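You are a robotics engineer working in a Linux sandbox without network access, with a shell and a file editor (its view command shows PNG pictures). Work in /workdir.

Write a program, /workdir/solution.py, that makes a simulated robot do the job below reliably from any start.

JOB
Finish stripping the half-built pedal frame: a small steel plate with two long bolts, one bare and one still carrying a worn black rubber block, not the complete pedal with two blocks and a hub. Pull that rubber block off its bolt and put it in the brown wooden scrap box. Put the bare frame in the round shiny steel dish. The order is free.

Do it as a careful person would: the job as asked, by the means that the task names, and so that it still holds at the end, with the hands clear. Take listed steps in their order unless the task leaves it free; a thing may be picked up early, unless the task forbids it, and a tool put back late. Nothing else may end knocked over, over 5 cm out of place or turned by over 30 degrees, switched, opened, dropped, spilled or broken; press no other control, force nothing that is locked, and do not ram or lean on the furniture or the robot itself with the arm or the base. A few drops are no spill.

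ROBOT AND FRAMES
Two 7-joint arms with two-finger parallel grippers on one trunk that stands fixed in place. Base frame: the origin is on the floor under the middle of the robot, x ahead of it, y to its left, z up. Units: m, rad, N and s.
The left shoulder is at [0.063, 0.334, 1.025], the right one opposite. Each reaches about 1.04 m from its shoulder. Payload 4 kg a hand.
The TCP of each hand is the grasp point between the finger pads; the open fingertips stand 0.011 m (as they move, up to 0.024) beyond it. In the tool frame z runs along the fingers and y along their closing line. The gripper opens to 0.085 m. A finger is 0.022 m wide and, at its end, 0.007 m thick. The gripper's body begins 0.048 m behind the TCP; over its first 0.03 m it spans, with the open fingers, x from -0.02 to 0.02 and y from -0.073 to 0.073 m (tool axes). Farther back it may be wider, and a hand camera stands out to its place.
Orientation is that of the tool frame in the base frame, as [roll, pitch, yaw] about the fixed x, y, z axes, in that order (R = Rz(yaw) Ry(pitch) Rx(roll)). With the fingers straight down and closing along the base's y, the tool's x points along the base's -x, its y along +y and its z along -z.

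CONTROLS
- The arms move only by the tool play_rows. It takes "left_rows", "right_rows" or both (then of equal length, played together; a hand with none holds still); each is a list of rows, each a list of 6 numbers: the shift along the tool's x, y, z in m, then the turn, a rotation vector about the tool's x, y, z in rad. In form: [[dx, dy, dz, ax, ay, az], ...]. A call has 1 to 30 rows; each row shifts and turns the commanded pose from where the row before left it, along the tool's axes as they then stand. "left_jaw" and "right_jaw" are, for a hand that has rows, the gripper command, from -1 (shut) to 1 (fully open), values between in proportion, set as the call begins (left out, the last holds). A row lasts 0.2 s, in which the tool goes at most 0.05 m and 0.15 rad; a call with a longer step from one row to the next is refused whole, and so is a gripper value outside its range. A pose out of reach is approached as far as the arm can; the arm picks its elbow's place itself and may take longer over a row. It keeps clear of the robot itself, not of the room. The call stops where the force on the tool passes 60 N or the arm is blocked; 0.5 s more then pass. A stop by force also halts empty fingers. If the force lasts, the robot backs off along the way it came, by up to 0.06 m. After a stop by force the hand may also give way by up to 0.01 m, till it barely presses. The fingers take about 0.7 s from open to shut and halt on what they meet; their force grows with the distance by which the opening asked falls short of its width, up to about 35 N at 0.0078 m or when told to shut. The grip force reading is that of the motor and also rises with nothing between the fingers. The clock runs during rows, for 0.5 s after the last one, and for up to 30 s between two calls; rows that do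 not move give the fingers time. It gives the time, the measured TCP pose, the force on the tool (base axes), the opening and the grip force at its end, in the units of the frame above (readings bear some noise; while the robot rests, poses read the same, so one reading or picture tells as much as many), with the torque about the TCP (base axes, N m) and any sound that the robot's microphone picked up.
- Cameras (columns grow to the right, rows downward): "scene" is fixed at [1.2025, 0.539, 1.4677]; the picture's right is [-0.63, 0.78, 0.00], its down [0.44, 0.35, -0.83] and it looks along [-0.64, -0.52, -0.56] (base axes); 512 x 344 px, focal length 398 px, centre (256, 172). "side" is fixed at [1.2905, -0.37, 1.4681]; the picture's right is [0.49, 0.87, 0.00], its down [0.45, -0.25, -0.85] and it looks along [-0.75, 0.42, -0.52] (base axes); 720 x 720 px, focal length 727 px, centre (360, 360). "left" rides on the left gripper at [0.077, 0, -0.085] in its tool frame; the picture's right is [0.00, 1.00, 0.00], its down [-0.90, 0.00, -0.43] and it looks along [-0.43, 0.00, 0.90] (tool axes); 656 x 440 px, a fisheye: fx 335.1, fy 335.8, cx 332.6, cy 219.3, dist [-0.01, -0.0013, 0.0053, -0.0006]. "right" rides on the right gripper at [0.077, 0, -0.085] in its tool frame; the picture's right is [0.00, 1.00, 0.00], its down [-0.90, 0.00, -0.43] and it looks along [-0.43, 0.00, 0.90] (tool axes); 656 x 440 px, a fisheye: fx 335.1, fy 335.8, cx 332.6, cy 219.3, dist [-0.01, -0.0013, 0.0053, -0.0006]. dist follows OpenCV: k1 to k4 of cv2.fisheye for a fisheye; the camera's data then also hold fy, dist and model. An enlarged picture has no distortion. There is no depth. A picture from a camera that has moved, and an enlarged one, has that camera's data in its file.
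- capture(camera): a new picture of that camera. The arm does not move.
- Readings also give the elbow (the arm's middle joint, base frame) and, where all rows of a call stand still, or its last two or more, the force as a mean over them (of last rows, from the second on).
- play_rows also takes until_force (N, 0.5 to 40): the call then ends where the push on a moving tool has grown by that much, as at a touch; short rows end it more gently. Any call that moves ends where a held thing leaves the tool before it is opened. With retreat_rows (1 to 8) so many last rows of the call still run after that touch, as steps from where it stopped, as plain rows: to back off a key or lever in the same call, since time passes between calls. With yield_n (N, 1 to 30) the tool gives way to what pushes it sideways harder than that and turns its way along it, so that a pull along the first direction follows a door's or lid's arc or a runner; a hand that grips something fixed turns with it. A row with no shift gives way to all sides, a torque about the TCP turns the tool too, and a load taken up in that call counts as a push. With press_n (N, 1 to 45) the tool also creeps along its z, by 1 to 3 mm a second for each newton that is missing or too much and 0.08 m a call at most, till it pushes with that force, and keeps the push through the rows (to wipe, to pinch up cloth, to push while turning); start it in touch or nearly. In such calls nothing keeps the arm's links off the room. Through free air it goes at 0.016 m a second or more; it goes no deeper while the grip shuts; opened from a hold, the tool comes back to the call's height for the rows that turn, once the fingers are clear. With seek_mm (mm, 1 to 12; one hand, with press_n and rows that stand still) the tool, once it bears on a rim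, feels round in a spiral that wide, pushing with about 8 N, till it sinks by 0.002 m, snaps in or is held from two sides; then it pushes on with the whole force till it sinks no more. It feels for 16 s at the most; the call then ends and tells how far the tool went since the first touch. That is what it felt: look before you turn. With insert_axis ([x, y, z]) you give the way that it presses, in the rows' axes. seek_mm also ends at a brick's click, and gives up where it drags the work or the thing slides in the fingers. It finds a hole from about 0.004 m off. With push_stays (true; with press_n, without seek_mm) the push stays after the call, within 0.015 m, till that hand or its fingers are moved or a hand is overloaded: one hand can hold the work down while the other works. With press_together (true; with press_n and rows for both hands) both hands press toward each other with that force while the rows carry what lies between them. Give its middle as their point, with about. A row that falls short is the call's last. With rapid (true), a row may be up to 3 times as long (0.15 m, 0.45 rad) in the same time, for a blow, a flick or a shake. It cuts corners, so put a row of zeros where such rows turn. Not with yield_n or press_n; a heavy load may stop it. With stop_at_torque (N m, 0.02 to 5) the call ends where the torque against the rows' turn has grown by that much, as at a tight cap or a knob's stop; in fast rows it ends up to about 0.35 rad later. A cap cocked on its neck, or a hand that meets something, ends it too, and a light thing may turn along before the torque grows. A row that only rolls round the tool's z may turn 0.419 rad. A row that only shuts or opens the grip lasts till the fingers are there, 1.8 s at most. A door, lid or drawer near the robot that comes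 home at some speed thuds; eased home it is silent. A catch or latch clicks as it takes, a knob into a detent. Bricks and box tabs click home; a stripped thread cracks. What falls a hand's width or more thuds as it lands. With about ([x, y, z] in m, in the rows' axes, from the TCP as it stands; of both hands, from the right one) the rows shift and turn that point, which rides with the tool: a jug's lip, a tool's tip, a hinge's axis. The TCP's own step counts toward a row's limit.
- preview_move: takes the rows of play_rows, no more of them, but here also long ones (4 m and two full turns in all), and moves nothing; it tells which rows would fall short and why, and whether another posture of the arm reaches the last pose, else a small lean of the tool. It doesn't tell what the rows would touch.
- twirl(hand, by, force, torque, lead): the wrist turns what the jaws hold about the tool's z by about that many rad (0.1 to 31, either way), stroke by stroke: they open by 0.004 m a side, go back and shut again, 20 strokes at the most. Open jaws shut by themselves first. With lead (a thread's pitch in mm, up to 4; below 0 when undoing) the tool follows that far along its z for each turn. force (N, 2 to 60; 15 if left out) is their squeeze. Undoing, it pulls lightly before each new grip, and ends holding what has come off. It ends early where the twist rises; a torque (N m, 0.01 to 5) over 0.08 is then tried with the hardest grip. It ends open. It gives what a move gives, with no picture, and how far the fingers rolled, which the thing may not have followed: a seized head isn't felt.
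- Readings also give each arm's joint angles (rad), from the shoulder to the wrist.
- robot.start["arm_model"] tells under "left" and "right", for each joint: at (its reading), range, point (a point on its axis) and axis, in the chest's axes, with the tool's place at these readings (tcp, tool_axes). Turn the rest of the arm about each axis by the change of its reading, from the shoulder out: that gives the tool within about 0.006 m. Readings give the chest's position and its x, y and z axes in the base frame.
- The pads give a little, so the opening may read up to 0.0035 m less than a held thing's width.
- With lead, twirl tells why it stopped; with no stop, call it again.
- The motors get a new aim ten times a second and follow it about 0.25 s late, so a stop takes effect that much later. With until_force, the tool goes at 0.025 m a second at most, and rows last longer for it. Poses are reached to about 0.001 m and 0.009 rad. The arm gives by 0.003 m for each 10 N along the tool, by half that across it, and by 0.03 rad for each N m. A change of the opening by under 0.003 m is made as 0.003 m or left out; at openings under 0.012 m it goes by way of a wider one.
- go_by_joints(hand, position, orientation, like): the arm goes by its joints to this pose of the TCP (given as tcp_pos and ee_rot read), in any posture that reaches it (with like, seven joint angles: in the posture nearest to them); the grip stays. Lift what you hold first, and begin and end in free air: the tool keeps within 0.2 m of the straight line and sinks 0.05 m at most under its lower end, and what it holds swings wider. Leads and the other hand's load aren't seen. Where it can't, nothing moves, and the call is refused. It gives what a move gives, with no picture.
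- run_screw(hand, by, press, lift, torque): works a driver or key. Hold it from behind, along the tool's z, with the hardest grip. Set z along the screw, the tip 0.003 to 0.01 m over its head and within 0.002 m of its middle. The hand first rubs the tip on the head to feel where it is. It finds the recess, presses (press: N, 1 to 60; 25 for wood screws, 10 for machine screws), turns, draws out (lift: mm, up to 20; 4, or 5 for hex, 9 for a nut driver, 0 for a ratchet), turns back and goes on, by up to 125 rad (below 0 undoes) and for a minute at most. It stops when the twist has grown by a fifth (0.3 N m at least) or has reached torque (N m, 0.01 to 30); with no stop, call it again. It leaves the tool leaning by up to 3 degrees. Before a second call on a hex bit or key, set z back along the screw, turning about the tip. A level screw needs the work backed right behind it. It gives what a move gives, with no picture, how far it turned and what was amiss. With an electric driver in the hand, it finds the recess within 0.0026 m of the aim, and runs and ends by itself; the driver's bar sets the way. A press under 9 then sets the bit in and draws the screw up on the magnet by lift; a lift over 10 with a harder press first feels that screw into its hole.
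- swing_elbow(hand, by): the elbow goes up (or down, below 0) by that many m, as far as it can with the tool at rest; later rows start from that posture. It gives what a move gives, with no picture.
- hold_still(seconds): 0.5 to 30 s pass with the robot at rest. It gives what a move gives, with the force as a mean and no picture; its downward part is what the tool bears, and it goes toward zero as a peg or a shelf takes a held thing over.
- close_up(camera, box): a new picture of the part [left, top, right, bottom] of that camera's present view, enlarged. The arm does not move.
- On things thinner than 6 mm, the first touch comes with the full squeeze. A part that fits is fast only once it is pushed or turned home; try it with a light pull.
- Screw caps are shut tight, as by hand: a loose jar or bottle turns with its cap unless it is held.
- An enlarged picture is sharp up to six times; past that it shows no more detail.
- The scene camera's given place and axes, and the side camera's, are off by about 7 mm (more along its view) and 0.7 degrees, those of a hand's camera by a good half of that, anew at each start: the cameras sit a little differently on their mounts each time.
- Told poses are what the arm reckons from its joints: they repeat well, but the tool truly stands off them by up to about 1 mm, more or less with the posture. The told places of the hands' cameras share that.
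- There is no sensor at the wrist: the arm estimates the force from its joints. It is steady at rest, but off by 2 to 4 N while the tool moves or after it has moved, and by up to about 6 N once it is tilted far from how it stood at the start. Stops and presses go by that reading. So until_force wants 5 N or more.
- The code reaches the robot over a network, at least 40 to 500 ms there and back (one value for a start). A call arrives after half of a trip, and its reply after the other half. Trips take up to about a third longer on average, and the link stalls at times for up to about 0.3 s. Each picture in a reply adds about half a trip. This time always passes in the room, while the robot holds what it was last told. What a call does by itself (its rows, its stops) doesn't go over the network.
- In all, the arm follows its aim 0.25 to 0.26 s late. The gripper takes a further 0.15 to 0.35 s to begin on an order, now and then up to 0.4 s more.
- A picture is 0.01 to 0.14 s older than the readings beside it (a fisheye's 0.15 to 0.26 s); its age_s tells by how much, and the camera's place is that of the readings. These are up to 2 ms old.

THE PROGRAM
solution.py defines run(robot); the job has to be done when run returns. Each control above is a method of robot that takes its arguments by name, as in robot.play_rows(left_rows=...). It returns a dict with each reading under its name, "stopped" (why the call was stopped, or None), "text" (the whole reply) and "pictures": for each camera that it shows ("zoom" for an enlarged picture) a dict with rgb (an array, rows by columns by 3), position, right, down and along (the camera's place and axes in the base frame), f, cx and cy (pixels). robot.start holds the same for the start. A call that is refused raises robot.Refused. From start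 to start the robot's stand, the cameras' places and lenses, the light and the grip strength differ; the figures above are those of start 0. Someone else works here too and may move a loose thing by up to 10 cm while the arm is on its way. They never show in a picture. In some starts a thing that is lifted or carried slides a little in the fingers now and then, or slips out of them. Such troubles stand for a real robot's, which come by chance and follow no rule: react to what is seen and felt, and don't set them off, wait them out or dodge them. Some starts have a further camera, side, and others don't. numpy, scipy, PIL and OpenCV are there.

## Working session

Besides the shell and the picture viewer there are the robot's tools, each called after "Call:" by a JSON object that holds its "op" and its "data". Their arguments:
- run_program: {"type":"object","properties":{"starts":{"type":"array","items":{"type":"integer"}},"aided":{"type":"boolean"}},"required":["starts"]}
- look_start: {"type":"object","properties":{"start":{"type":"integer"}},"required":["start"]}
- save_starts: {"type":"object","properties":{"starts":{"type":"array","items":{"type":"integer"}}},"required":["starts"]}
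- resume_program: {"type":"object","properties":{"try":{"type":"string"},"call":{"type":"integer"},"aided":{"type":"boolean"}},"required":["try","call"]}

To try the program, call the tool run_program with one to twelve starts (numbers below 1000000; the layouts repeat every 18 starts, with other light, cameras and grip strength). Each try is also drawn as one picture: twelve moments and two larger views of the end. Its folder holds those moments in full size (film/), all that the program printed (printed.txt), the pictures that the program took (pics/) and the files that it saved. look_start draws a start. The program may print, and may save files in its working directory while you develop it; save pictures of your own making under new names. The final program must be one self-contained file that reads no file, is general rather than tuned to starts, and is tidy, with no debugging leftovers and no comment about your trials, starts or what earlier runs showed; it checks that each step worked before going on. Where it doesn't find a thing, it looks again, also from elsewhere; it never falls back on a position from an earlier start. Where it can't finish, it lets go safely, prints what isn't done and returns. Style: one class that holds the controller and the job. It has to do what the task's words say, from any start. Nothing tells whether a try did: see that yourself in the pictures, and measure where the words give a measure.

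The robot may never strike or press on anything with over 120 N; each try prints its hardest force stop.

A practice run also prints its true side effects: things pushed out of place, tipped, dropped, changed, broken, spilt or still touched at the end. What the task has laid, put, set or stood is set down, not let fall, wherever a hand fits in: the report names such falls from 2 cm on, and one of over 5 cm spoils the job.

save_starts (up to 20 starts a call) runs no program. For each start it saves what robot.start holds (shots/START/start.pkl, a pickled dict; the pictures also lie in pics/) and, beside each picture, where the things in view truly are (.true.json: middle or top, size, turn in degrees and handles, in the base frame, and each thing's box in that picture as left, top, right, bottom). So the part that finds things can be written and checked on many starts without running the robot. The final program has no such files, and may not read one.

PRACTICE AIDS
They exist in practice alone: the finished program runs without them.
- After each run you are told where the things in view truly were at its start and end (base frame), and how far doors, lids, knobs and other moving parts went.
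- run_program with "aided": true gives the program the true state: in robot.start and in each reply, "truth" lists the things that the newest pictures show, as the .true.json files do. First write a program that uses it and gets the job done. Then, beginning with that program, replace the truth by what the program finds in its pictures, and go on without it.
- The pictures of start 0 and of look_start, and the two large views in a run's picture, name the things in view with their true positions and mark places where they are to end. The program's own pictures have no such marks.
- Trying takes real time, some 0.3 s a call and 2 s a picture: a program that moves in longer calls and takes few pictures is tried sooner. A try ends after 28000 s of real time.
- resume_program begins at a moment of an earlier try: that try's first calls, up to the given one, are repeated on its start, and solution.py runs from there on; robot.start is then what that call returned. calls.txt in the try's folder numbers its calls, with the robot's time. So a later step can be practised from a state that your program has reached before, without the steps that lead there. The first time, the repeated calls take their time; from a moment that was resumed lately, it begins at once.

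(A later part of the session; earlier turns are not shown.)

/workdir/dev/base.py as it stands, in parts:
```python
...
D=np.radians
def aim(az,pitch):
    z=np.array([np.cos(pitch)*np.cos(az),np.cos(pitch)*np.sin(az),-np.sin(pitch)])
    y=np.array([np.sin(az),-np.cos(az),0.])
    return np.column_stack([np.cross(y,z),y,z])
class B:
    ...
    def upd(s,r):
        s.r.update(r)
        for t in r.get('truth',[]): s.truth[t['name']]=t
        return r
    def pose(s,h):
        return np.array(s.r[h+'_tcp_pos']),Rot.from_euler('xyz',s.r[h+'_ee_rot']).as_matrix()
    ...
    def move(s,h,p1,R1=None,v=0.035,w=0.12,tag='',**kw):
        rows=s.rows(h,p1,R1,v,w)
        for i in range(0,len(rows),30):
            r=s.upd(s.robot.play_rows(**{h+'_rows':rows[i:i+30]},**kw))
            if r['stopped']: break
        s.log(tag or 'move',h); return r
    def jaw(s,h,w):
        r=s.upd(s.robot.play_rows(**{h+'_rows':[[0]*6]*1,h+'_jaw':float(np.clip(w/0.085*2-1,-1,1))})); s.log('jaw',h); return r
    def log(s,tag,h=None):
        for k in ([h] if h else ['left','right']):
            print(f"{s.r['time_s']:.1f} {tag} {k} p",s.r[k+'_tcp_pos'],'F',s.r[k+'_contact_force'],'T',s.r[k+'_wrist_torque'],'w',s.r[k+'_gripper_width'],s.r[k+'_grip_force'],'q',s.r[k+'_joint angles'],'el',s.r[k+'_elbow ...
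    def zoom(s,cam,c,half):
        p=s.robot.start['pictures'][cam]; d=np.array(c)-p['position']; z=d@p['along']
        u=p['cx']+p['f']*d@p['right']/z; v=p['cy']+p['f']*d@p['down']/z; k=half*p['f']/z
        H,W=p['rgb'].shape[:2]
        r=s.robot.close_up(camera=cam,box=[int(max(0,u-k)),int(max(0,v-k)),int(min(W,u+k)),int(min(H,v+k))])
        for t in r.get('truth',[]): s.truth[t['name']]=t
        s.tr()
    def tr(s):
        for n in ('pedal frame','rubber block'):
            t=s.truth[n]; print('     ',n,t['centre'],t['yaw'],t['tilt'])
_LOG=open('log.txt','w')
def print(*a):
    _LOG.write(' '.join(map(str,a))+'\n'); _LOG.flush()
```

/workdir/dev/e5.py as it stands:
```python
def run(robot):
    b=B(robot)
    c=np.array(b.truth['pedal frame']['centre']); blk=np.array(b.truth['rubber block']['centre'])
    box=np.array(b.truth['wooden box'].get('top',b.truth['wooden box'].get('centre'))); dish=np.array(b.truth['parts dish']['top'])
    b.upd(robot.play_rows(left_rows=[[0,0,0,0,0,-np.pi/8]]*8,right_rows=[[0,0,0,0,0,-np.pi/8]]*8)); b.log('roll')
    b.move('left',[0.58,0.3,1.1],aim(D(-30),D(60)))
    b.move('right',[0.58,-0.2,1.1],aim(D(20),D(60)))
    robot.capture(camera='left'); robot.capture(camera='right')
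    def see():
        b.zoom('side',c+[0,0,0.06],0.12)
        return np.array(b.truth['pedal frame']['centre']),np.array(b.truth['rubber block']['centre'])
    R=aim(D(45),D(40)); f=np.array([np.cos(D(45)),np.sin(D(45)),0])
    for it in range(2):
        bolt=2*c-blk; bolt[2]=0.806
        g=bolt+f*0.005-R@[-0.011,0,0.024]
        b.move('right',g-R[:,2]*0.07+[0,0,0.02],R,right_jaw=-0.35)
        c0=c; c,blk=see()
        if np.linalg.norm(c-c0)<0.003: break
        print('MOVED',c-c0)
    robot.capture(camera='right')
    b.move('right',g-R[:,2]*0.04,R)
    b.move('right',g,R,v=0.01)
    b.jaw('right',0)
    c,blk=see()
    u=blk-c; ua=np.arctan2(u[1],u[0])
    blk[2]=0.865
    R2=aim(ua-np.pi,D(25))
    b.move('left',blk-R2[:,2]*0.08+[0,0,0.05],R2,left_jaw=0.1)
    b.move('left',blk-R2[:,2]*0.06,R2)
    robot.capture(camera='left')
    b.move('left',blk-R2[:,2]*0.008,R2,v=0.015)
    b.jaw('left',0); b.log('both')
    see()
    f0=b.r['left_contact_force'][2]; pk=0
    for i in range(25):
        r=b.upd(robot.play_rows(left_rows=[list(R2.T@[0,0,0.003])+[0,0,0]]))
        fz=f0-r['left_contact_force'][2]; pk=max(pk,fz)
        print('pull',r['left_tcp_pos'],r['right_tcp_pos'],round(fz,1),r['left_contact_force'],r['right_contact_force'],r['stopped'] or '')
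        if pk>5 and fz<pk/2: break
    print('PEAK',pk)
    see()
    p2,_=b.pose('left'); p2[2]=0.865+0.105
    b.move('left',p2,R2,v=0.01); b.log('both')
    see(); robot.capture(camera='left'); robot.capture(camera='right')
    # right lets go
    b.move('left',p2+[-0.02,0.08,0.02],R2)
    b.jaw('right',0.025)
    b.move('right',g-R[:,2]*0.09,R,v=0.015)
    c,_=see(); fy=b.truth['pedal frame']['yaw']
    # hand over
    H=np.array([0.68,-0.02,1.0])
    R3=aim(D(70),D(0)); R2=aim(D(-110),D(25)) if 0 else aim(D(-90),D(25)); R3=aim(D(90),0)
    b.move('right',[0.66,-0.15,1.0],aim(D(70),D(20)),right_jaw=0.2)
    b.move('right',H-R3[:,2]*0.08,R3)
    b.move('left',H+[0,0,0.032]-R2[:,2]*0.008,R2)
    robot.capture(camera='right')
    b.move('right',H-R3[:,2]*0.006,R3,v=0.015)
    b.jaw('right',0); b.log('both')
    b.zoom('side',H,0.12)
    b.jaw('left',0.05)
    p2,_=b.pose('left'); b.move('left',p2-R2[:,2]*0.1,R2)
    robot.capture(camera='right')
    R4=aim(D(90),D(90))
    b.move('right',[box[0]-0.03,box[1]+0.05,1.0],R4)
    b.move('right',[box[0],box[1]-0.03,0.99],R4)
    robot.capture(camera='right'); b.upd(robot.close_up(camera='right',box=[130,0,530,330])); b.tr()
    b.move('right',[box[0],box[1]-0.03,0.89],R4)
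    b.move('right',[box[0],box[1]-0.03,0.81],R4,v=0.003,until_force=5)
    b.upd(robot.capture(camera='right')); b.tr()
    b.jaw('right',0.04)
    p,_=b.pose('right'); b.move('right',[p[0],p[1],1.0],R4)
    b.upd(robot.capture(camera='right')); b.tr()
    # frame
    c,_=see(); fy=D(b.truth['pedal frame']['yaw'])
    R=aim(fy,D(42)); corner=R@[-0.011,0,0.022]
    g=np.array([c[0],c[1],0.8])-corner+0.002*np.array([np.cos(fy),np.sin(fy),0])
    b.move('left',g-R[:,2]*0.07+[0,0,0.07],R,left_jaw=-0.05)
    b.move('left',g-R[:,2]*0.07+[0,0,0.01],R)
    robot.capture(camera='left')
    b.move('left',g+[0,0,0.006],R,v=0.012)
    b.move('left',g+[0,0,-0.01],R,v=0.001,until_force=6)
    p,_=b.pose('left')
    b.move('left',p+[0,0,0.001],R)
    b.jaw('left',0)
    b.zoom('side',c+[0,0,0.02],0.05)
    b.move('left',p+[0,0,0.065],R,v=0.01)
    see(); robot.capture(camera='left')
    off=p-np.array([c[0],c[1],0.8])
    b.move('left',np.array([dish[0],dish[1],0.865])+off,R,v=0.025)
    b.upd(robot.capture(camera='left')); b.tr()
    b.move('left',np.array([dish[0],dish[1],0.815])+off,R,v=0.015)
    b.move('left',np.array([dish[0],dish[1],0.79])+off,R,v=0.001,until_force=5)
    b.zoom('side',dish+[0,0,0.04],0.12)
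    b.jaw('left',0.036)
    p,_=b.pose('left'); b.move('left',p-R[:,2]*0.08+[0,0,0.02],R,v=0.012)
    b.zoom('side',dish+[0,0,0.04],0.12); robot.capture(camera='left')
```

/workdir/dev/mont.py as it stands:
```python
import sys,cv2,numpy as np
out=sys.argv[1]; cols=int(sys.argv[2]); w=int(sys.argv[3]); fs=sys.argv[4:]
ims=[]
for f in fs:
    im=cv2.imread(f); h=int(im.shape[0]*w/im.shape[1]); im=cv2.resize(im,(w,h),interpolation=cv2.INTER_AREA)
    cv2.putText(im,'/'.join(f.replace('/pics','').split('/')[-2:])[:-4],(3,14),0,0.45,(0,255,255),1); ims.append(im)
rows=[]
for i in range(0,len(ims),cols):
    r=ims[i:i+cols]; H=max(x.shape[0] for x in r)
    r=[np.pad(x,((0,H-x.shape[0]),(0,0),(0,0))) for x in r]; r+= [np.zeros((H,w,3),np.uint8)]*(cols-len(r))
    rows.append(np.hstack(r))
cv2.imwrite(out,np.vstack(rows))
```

View /workdir/pics/m.png

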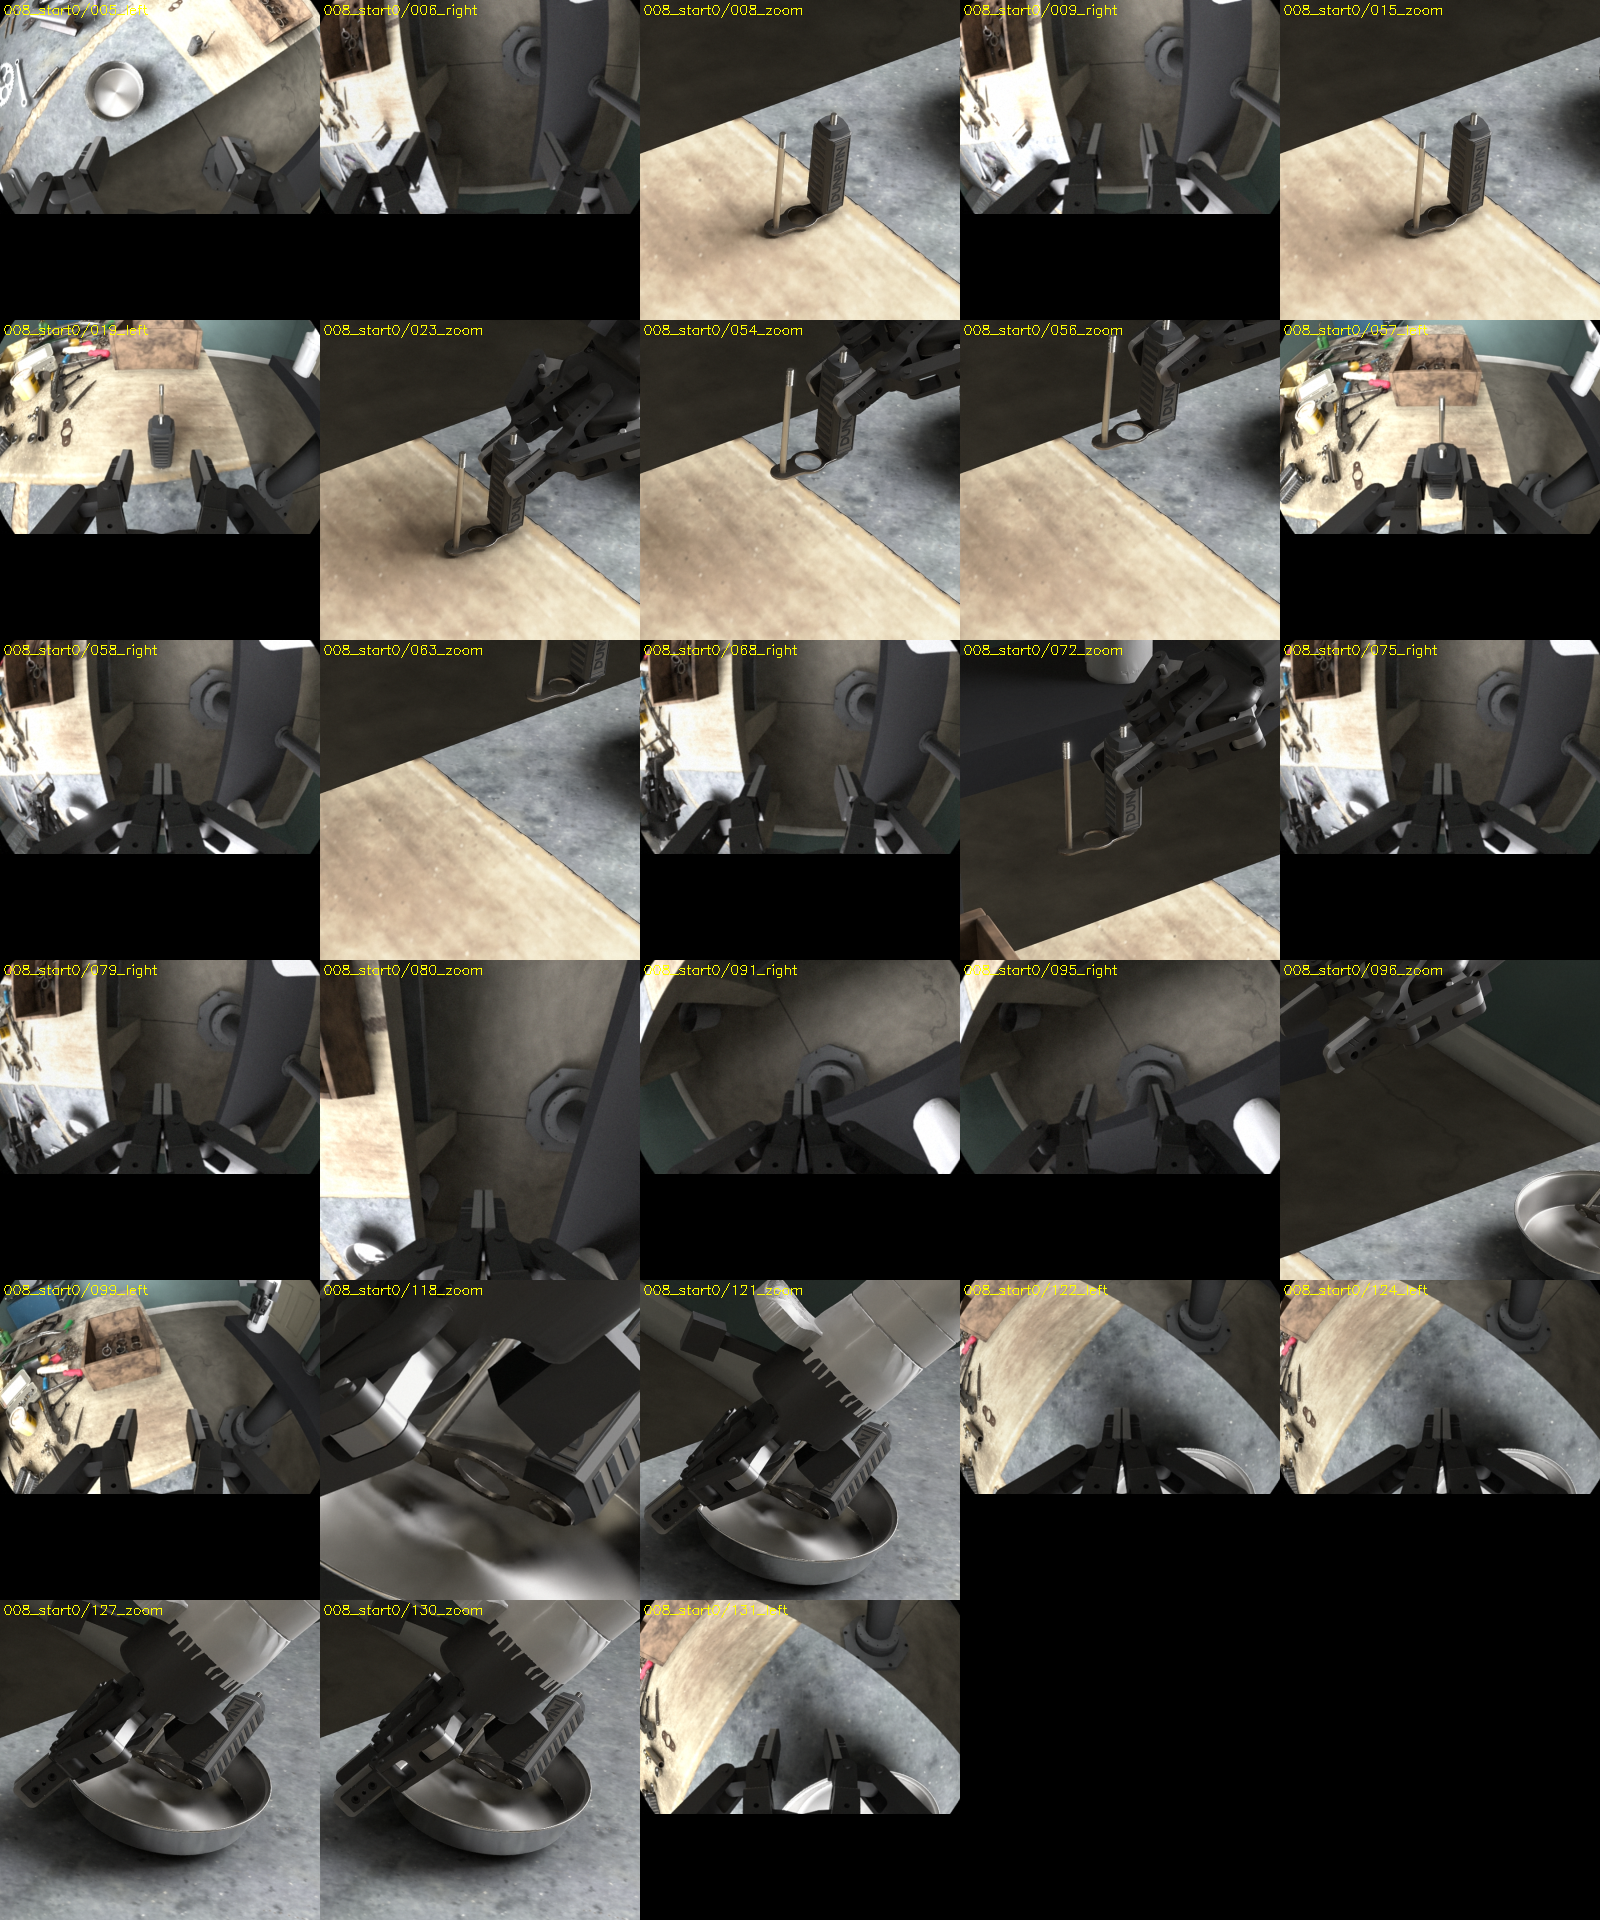

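```bash
cd /workdir; python3 - <<'E'
s=open('dev/base.py').read()
s=s.replace("        s.log(tag or 'move',h); return r","""        e=np.linalg.norm(s.pose(h)[0]-p1)
        if r['stopped'] or e>0.008 or tag: s.log(tag or 'move',h)
        if e>0.02 and not r['stopped']: raise RuntimeError('short '+r['text'][:200])
        return r""")
s=s.replace("""'T',s.r[k+'_wrist_torque'],""","").replace(""",'el',s.r[k+'_elbow'],s.r['stopped'] or '')""",""",(s.r['stopped'] or '')[:60])""")
s=s.replace("for t in r.get('truth',[]): s.truth[t['name']]=t","for t in r.get('truth',[]):\n            if t['name']!='rubber block' or t['centre'][0]<0.98: s.truth[t['name']]=t")
s=s.replace("""        for n in ('pedal frame','rubber block'):
            t=s.truth[n]; print('     ',n,t['centre'],t['yaw'],t['tilt'])""","""        print('     ',*[(s.truth[n]['centre'],s.truth[n]['yaw'],s.truth[n]['tilt']) for n in ('pedal frame','rubber block')])""")
open('dev/base.py','w').write(s)
s=open('dev/e5.py').read()
s=s.replace("right_rows=[[0,0,0,0,0,-np.pi/8]]*8","right_rows=[[0,0,0,0,0,np.pi/8]]*8")
s=s.replace("        print('pull',r['left_tcp_pos'],r['right_tcp_pos'],round(fz,1),r['left_contact_force'],r['right_contact_force'],r['stopped'] or '')","        print('pull',r['left_tcp_pos'][2],r['right_tcp_pos'][2],round(fz,1),r['stopped'] or '')")
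s=s.replace("if pk>5 and fz<pk/2: break","if pk>8 and fz<pk/2: break")
s=s.replace("b.move('left',[0.58,0.3,1.1],aim(D(-30),D(60)))","b.move('left',[0.62,0.3,1.1],aim(D(-30),D(45)))").replace("[0.58,-0.2,1.1],aim(D(20),D(60))","[0.62,-0.2,1.1],aim(D(20),D(45))")
open('dev/e5.py','w').write(s)
E
cat dev/base.py dev/e5.py > solution.py
```

```text
(no output)
```

Call:
{"op": "run_program", "data": {"starts": [0], "aided": true}}

```text
start 0: the program ran to its end; ended at 104 s after 75 calls; force stops 0; side effects: none; picture: runs/009_start0/film.png
truly, at the start (base frame, m): rubber block middle [0.715, 0.123, 0.845], turned -90.0 degrees; wooden box top [0.73, -0.25, 0.81], turned -90.0 degrees; pedal frame middle [0.715, 0.1, 0.803], turned -90.0 degrees; parts dish top [0.72, 0.35, 0.814], turned -90.0 degrees; old clamp middle [0.666, -0.176, 0.822], turned -100.0 degrees
truly, at the end (base frame, m): block bolt middle [0.709, 0.374, 0.861], turned -92.0 degrees; rubber block middle [0.73, -0.271, 0.848], turned -90.0 degrees; wooden box top [0.73, -0.25, 0.81], turned -90.0 degrees; pedal frame middle [0.721, 0.35, 0.818], turned -92.0 degrees; parts dish top [0.72, 0.35, 0.814], turned -90.0 degrees; steel parts dish middle [0.72, 0.35, 0.821], turned -90.0 degrees; wooden box middle [0.73, -0.25, 0.85], turned -90.0 degrees; old link plate middle [0.722, -0.255, 0.834], turned -68.0 degrees; old clamp middle [0.728, -0.217, 0.842], turned -85.0 degrees; old clamp middle [0.773, -0.257, 0.827], turned -113.0 degrees; old link plate middle [0.773, -0.296, 0.823], turned -105.0 degrees; old race middle [0.722, -0.292, 0.816], turned -102.0 degrees; rusty spindle middle [0.757, -0.304, 0.816], turned 66.0 degrees; worn rubber block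 middle [0.713, -0.209, 0.822], turned 26.0 degrees; old clamp middle [0.673, -0.294, 0.817], turned -78.0 degrees; old clamp middle [0.719, -0.337, 0.817], turned -94.0 degrees
```

```bash
cd /workdir; d=$(ls -d runs/* | tail -1); cat $d/log.txt | cut -c1-170; python3 dev/mont.py pics/m.png 6 270 $(ls $d/pics/*.png | grep -v 000_)
```

```text
4.0 roll left p [0.3221, 0.1934, 1.2171] F [0.8, 1.2, -1.1] w 0.0852 0.0 q [0.592, -0.021, 0.11, 1.332, 0.005, 1.833, -0.48] 
4.0 roll right p [0.3637, -0.0953, 1.1445] F [0.8, 0.3, -0.3] w 0.0852 0.1 q [1.623, 0.344, 1.417, 1.389, -0.344, 1.689, -0.26] 
      ([0.715, 0.1, 0.803], -90.0, 0) ([0.715, 0.123, 0.845], -90.0, 0)
19.1 jaw right p [0.7099, 0.0719, 0.8306] F [-2.7, 0.3, 3.0] w 0.0044 31.6 q [0.654, 0.956, 0.351, 1.536, -2.047, 0.499, 2.093] 
      ([0.715, 0.1, 0.803], -90.0, 0) ([0.715, 0.123, 0.845], -90.0, 0)
27.9 jaw left p [0.7151, 0.1312, 0.8681] F [-2.9, -1.6, -0.5] w 0.0248 34.5 q [-0.223, 1.244, -0.262, 0.909, -0.911, 1.333, 2.079] 
27.9 both left p [0.7151, 0.1312, 0.8681] F [-2.9, -1.6, -0.5] w 0.0248 34.5 q [-0.223, 1.244, -0.262, 0.909, -0.911, 1.333, 2.079] 
27.9 both right p [0.7096, 0.0719, 0.8306] F [-3.2, 0.2, 4.6] w 0.0044 31.0 q [0.654, 0.955, 0.351, 1.538, -2.047, 0.499, 2.093] 
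      ([0.715, 0.1, 0.803], -90.0, 0) ([0.715, 0.123, 0.845], -90.0, 0)
pull 0.869 0.8284 2.9 
pull 0.8722 0.8315 4.5 
pull 0.8747 0.8335 8.5 
pull 0.8775 0.8362 10.3 
pull 0.8798 0.8382 12.5 
pull 0.8818 0.84 15.3 
pull 0.8891 0.8311 0.6 
PEAK 15.3
      ([0.715, 0.1, 0.803], -90.0, 0) ([0.715, 0.123, 0.866], -90.0, 0)
40.4 both left p [0.7146, 0.1314, 0.9689] F [-0.8, -0.5, -2.2] w 0.0248 35.5 q [-0.218, 1.096, -0.251, 0.89, -0.92, 1.414, 1.932] 
40.4 both right p [0.71, 0.0726, 0.8311] F [-0.9, -0.7, 2.8] w 0.0044 31.2 q [0.656, 0.955, 0.351, 1.536, -2.049, 0.499, 2.093] 
      ([0.715, 0.101, 0.803], -90.0, 0) ([0.715, 0.123, 0.946], -90.0, 1)
44.8 jaw right p [0.7102, 0.0716, 0.8294] F [-1.3, -1.8, 1.1] w 0.0248 0.1 q [0.651, 0.955, 0.346, 1.531, -2.025, 0.492, 2.073] 
      ([0.714, 0.101, 0.804], -89.0, 15) ([0.695, 0.203, 0.968], -90.0, 1)
57.8 jaw right p [0.6801, -0.0265, 1.0002] F [1.9, -1.8, -2.9] w 0.0248 34.5 q [0.061, 1.131, 0.157, 1.152, -1.676, 1.667, 2.276] 
57.8 both left p [0.6801, -0.0122, 1.0349] F [-3.5, 0.6, -2.9] w 0.0248 35.5 q [-0.03, 0.934, -0.3, 1.037, -0.967, 1.206, 1.817] 
57.8 both right p [0.6801, -0.0265, 1.0002] F [1.9, -1.8, -2.9] w 0.0248 34.5 q [0.061, 1.131, 0.157, 1.152, -1.676, 1.667, 2.276] 
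      ([0.714, 0.101, 0.804], -89.0, 15) ([0.68, -0.021, 1.012], -90.0, 1)
59.9 jaw left p [0.6812, -0.0129, 1.0349] F [-1.5, 0.1, -0.6] w 0.0497 0.1 q [-0.03, 0.935, -0.3, 1.031, -0.967, 1.208, 1.813] 
      ([0.714, 0.101, 0.804], -89.0, 15) ([0.73, -0.269, 0.984], -83.0, 89)
72.4 move right p [0.731, -0.2805, 0.8649] F [-1.5, -1.4, -0.2] w 0.0248 34.9 q [0.316, 1.11, 0.831, 0.757, -0.737, 1.473, 1.796] stopped in row 12 (right hand): the forc
      ([0.714, 0.101, 0.804], -89.0, 15) ([0.731, -0.269, 0.859], -119.0, 89)
74.5 jaw right p [0.7305, -0.2801, 0.8644] F [-0.9, -1.3, -0.8] w 0.0404 0.0 q [0.316, 1.115, 0.833, 0.747, -0.731, 1.484, 1.789] 
      ([0.714, 0.101, 0.804], -89.0, 15) ([0.73, -0.271, 0.848], -90.0, 68)
      ([0.714, 0.101, 0.804], -89.0, 15) ([0.73, -0.271, 0.848], -90.0, 68)
85.6 move left p [0.7142, 0.1078, 0.8236] F [-0.4, 0.9, -0.6] w 0.0408 0.7 q [-0.073, 1.154, -0.148, 0.984, -0.787, 1.143, 1.951] stopped in row 9 (left hand): the force 
88.2 jaw left p [0.7145, 0.1079, 0.8248] F [-1.3, 0.3, -0.7] w 0.0244 35.2 q [-0.073, 1.162, -0.148, 0.965, -0.784, 1.164, 1.944] 
      ([0.715, 0.101, 0.804], -90.0, 10) ([0.73, -0.271, 0.848], -90.0, 68)
      ([0.714, 0.101, 0.868], -90.0, 10) ([0.73, -0.271, 0.848], -90.0, 68)
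      ([0.72, 0.35, 0.867], -90.0, 11) ([0.73, -0.271, 0.848], -90.0, 68)
98.7 move left p [0.7205, 0.3574, 0.8389] F [-1.3, -0.2, 0.6] w 0.0244 34.8 q [-0.401, 1.293, -0.108, 0.588, -0.672, 1.587, 2.007] stopped in row 6 (left hand): the force
      ([0.721, 0.35, 0.818], -89.0, 10) ([0.73, -0.271, 0.848], -90.0, 68)
100.7 jaw left p [0.7205, 0.3574, 0.8388] F [-1.4, -0.2, -0.5] w 0.0356 0.0 q [-0.401, 1.293, -0.108, 0.588, -0.672, 1.587, 2.007] 
      ([0.721, 0.35, 0.818], -92.0, 15) ([0.73, -0.271, 0.848], -90.0, 68)
```

View /workdir/pics/m.png

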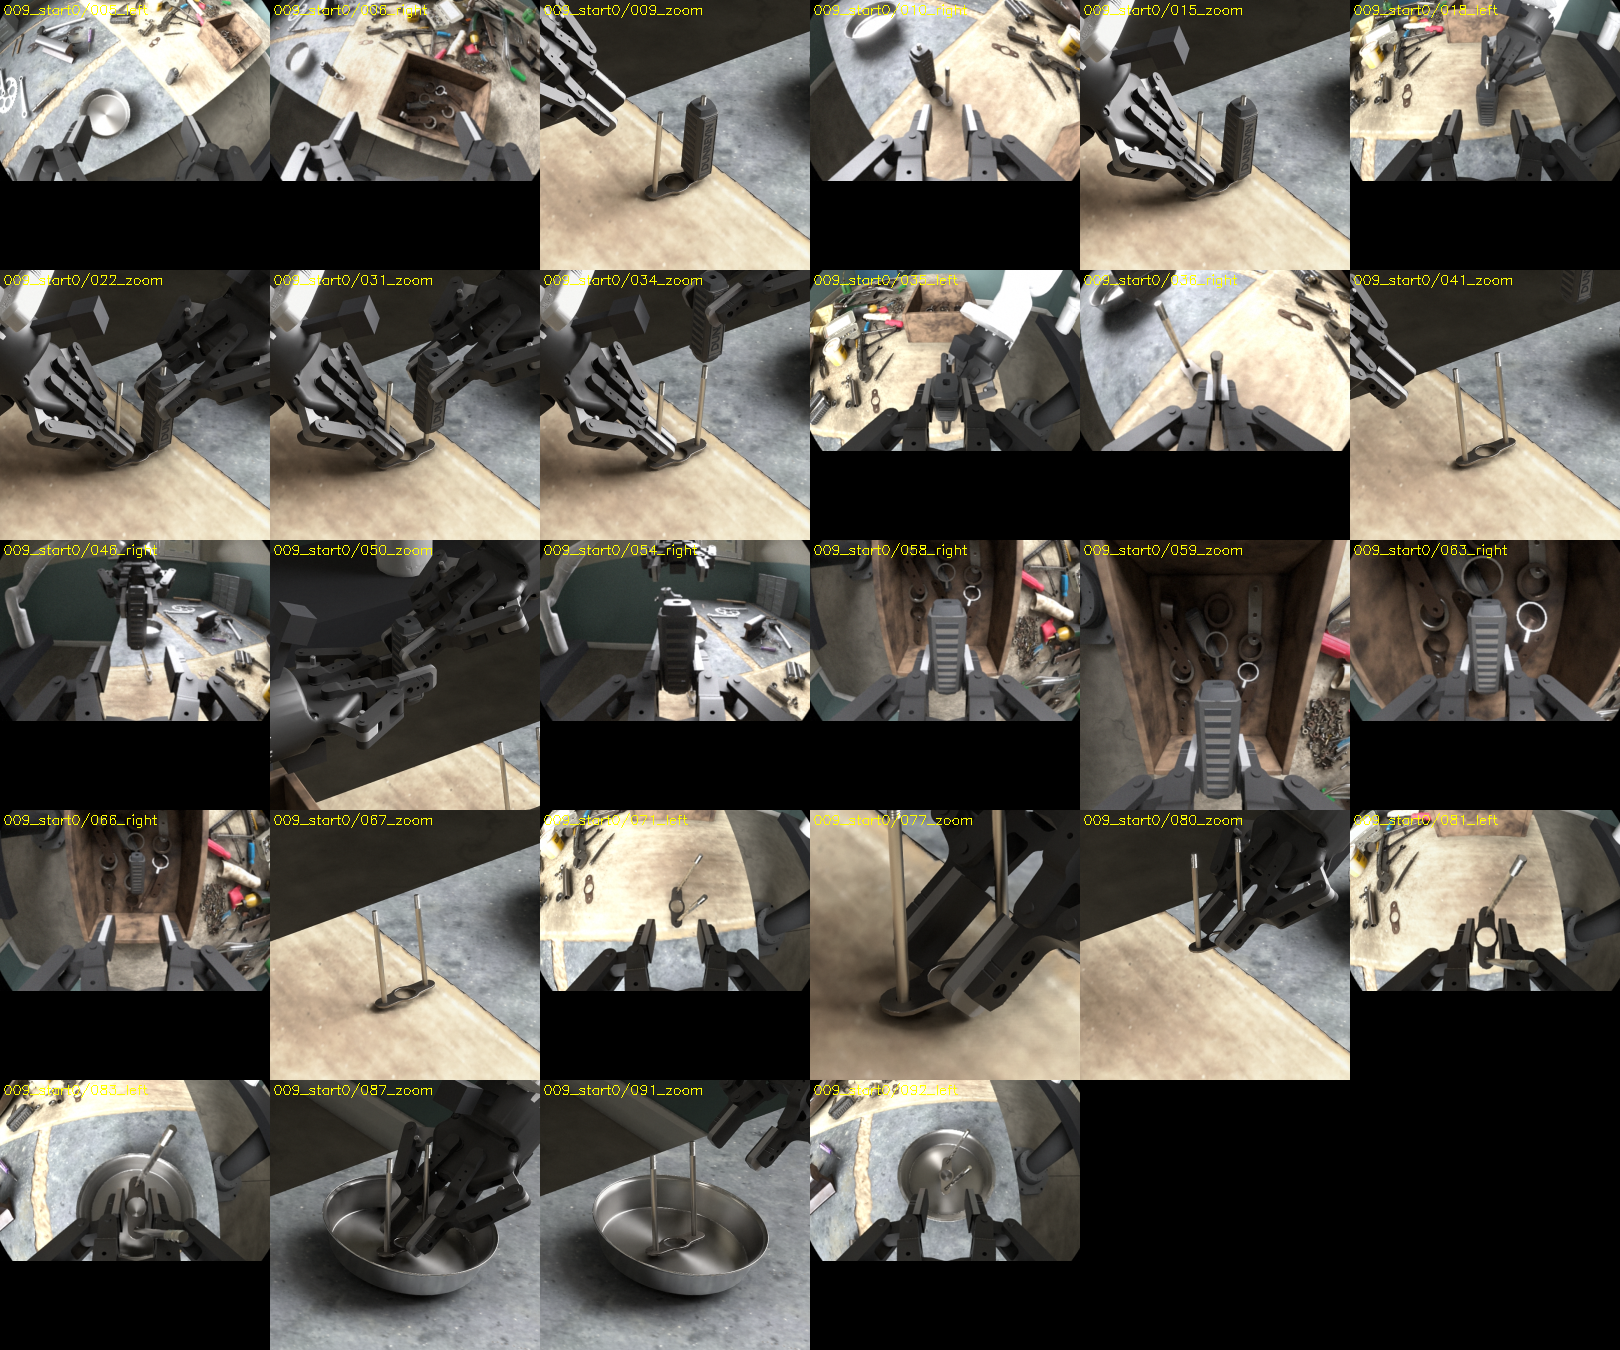

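```bash
cd /workdir; python3 - <<'E'
s=open('dev/base.py').read()
s=s.replace("        s.r.update(r)\n","""        s.r.update(r)
        if r.get('pictures'): s.note(r)
""")
s=s.replace("    def pose(s,h):","""    def note(s,r):
        import json
        open('truth.jsonl','a').write(json.dumps({'t':s.r['time_s'],'cams':list(r['pictures']),'truth':r.get('truth'),'r':{k:v for k,v in s.r.items() if k[:4] in('left','righ') and 'allow' not in k}})+'\\n')
    def cap(s,h):
        s.upd(s.robot.capture(camera=h))
    def pose(s,h):""")
s=s.replace("s.log('jaw',h); return r","return r").replace("""'q',s.r[k+'_joint angles'],""","")
open('dev/base.py','w').write(s)
s=open('dev/e5.py').read()
a=s.index("    b.move('left',[0.62,0.3,1.1]"); e=s.index("    def see():")
s=s[:a]+"""    for p,az,pi in (((0.56,0.17,1.13),0,55),((0.62,0.3,1.1),-35,45),((0.68,0.3,1.05),-80,25)):
        b.move('left',p,aim(D(az),D(pi))); b.move('right',np.array(p)*[1,-1,1],aim(D(-az),D(pi)))
        b.cap('left'); b.cap('right')
"""+s[e:]
s=s.replace("robot.capture(camera='left')","b.cap('left')").replace("robot.capture(camera='right')","b.cap('right')").replace("b.upd(b.cap('right'))","b.cap('right')").replace("b.upd(b.cap('left'))","b.cap('left')")
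s=s.replace("b.zoom('side',c+[0,0,0.06],0.12)\n        return","b.cap(h); print('   see',round(b.r['time_s']),end_()); b.tr()\n        return").replace("def see():","def see(h='right'):").replace("print('   see',round(b.r['time_s']),end_()); ","")
s=s.replace("    b.cap('right')\n    b.move('right',g-R[:,2]*0.04,R)","    b.move('right',g-R[:,2]*0.04,R)")
s=s.replace("        print('pull',r['left_tcp_pos'][2],r['right_tcp_pos'][2],round(fz,1),r['stopped'] or '')\n","")
s=s.replace("; b.log('both')","; print('w',b.r['left_gripper_width'],b.r['right_gripper_width'],b.r['left_grip_force'],b.r['right_grip_force'])")
s=s.replace("    b.jaw('right',0.025)\n","    g=g+[0,0,0.012]; b.move('right',g,R,v=0.004)\n    b.jaw('right',0.025)\n")
s=s.replace("    see()\n    f0","    f0").replace("    see(); b.cap('left'); b.cap('right')","    see('left')").replace("    see()\n    p2","    p2")
s=s.replace("    b.zoom('side',H,0.12)\n","").replace("    b.zoom('side',c+[0,0,0.02],0.05)\n","").replace("    see(); b.cap('left')","    see('left')").replace("    b.zoom('side',dish+[0,0,0.04],0.12)\n","").replace("b.zoom('side',dish+[0,0,0.04],0.12); b.cap('left')","see('left')")
s=s.replace("    c,_=see(); fy=D(b.truth","    c,_=see('left'); fy=D(b.truth").replace("b.upd(robot.close_up(camera='right',box=[130,0,530,330])); ","")
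s=s.replace("0.865])+off,R,v=0.025","0.865])+off,R,v=0.025").replace("dish[1],0.815])+off","dish[1],0.825])+off")
s=s.replace("    b.upd(robot.play_rows(left_rows=[[0,0,0,0,0,-np.pi/8]]*8,right_rows=[[0,0,0,0,0,np.pi/8]]*8)); b.log('roll')","    b.upd(robot.play_rows(left_rows=[[0,0,0,0,0,-np.pi/8]]*8,right_rows=[[0,0,0,0,0,np.pi/8]]*8))")
s+="""    print('END',[(n,b.truth[n].get('centre',b.truth[n].get('top')),b.truth[n]['yaw']) for n in ('wooden box','parts dish')])
"""
open('dev/e5.py','w').write(s)
E
cat dev/base.py dev/e5.py > solution.py; python3 -c "import ast;ast.parse(open('solution.py').read())"; grep -n "b.cap\|see(" dev/e5.py | wc -l
```

```text
18
```

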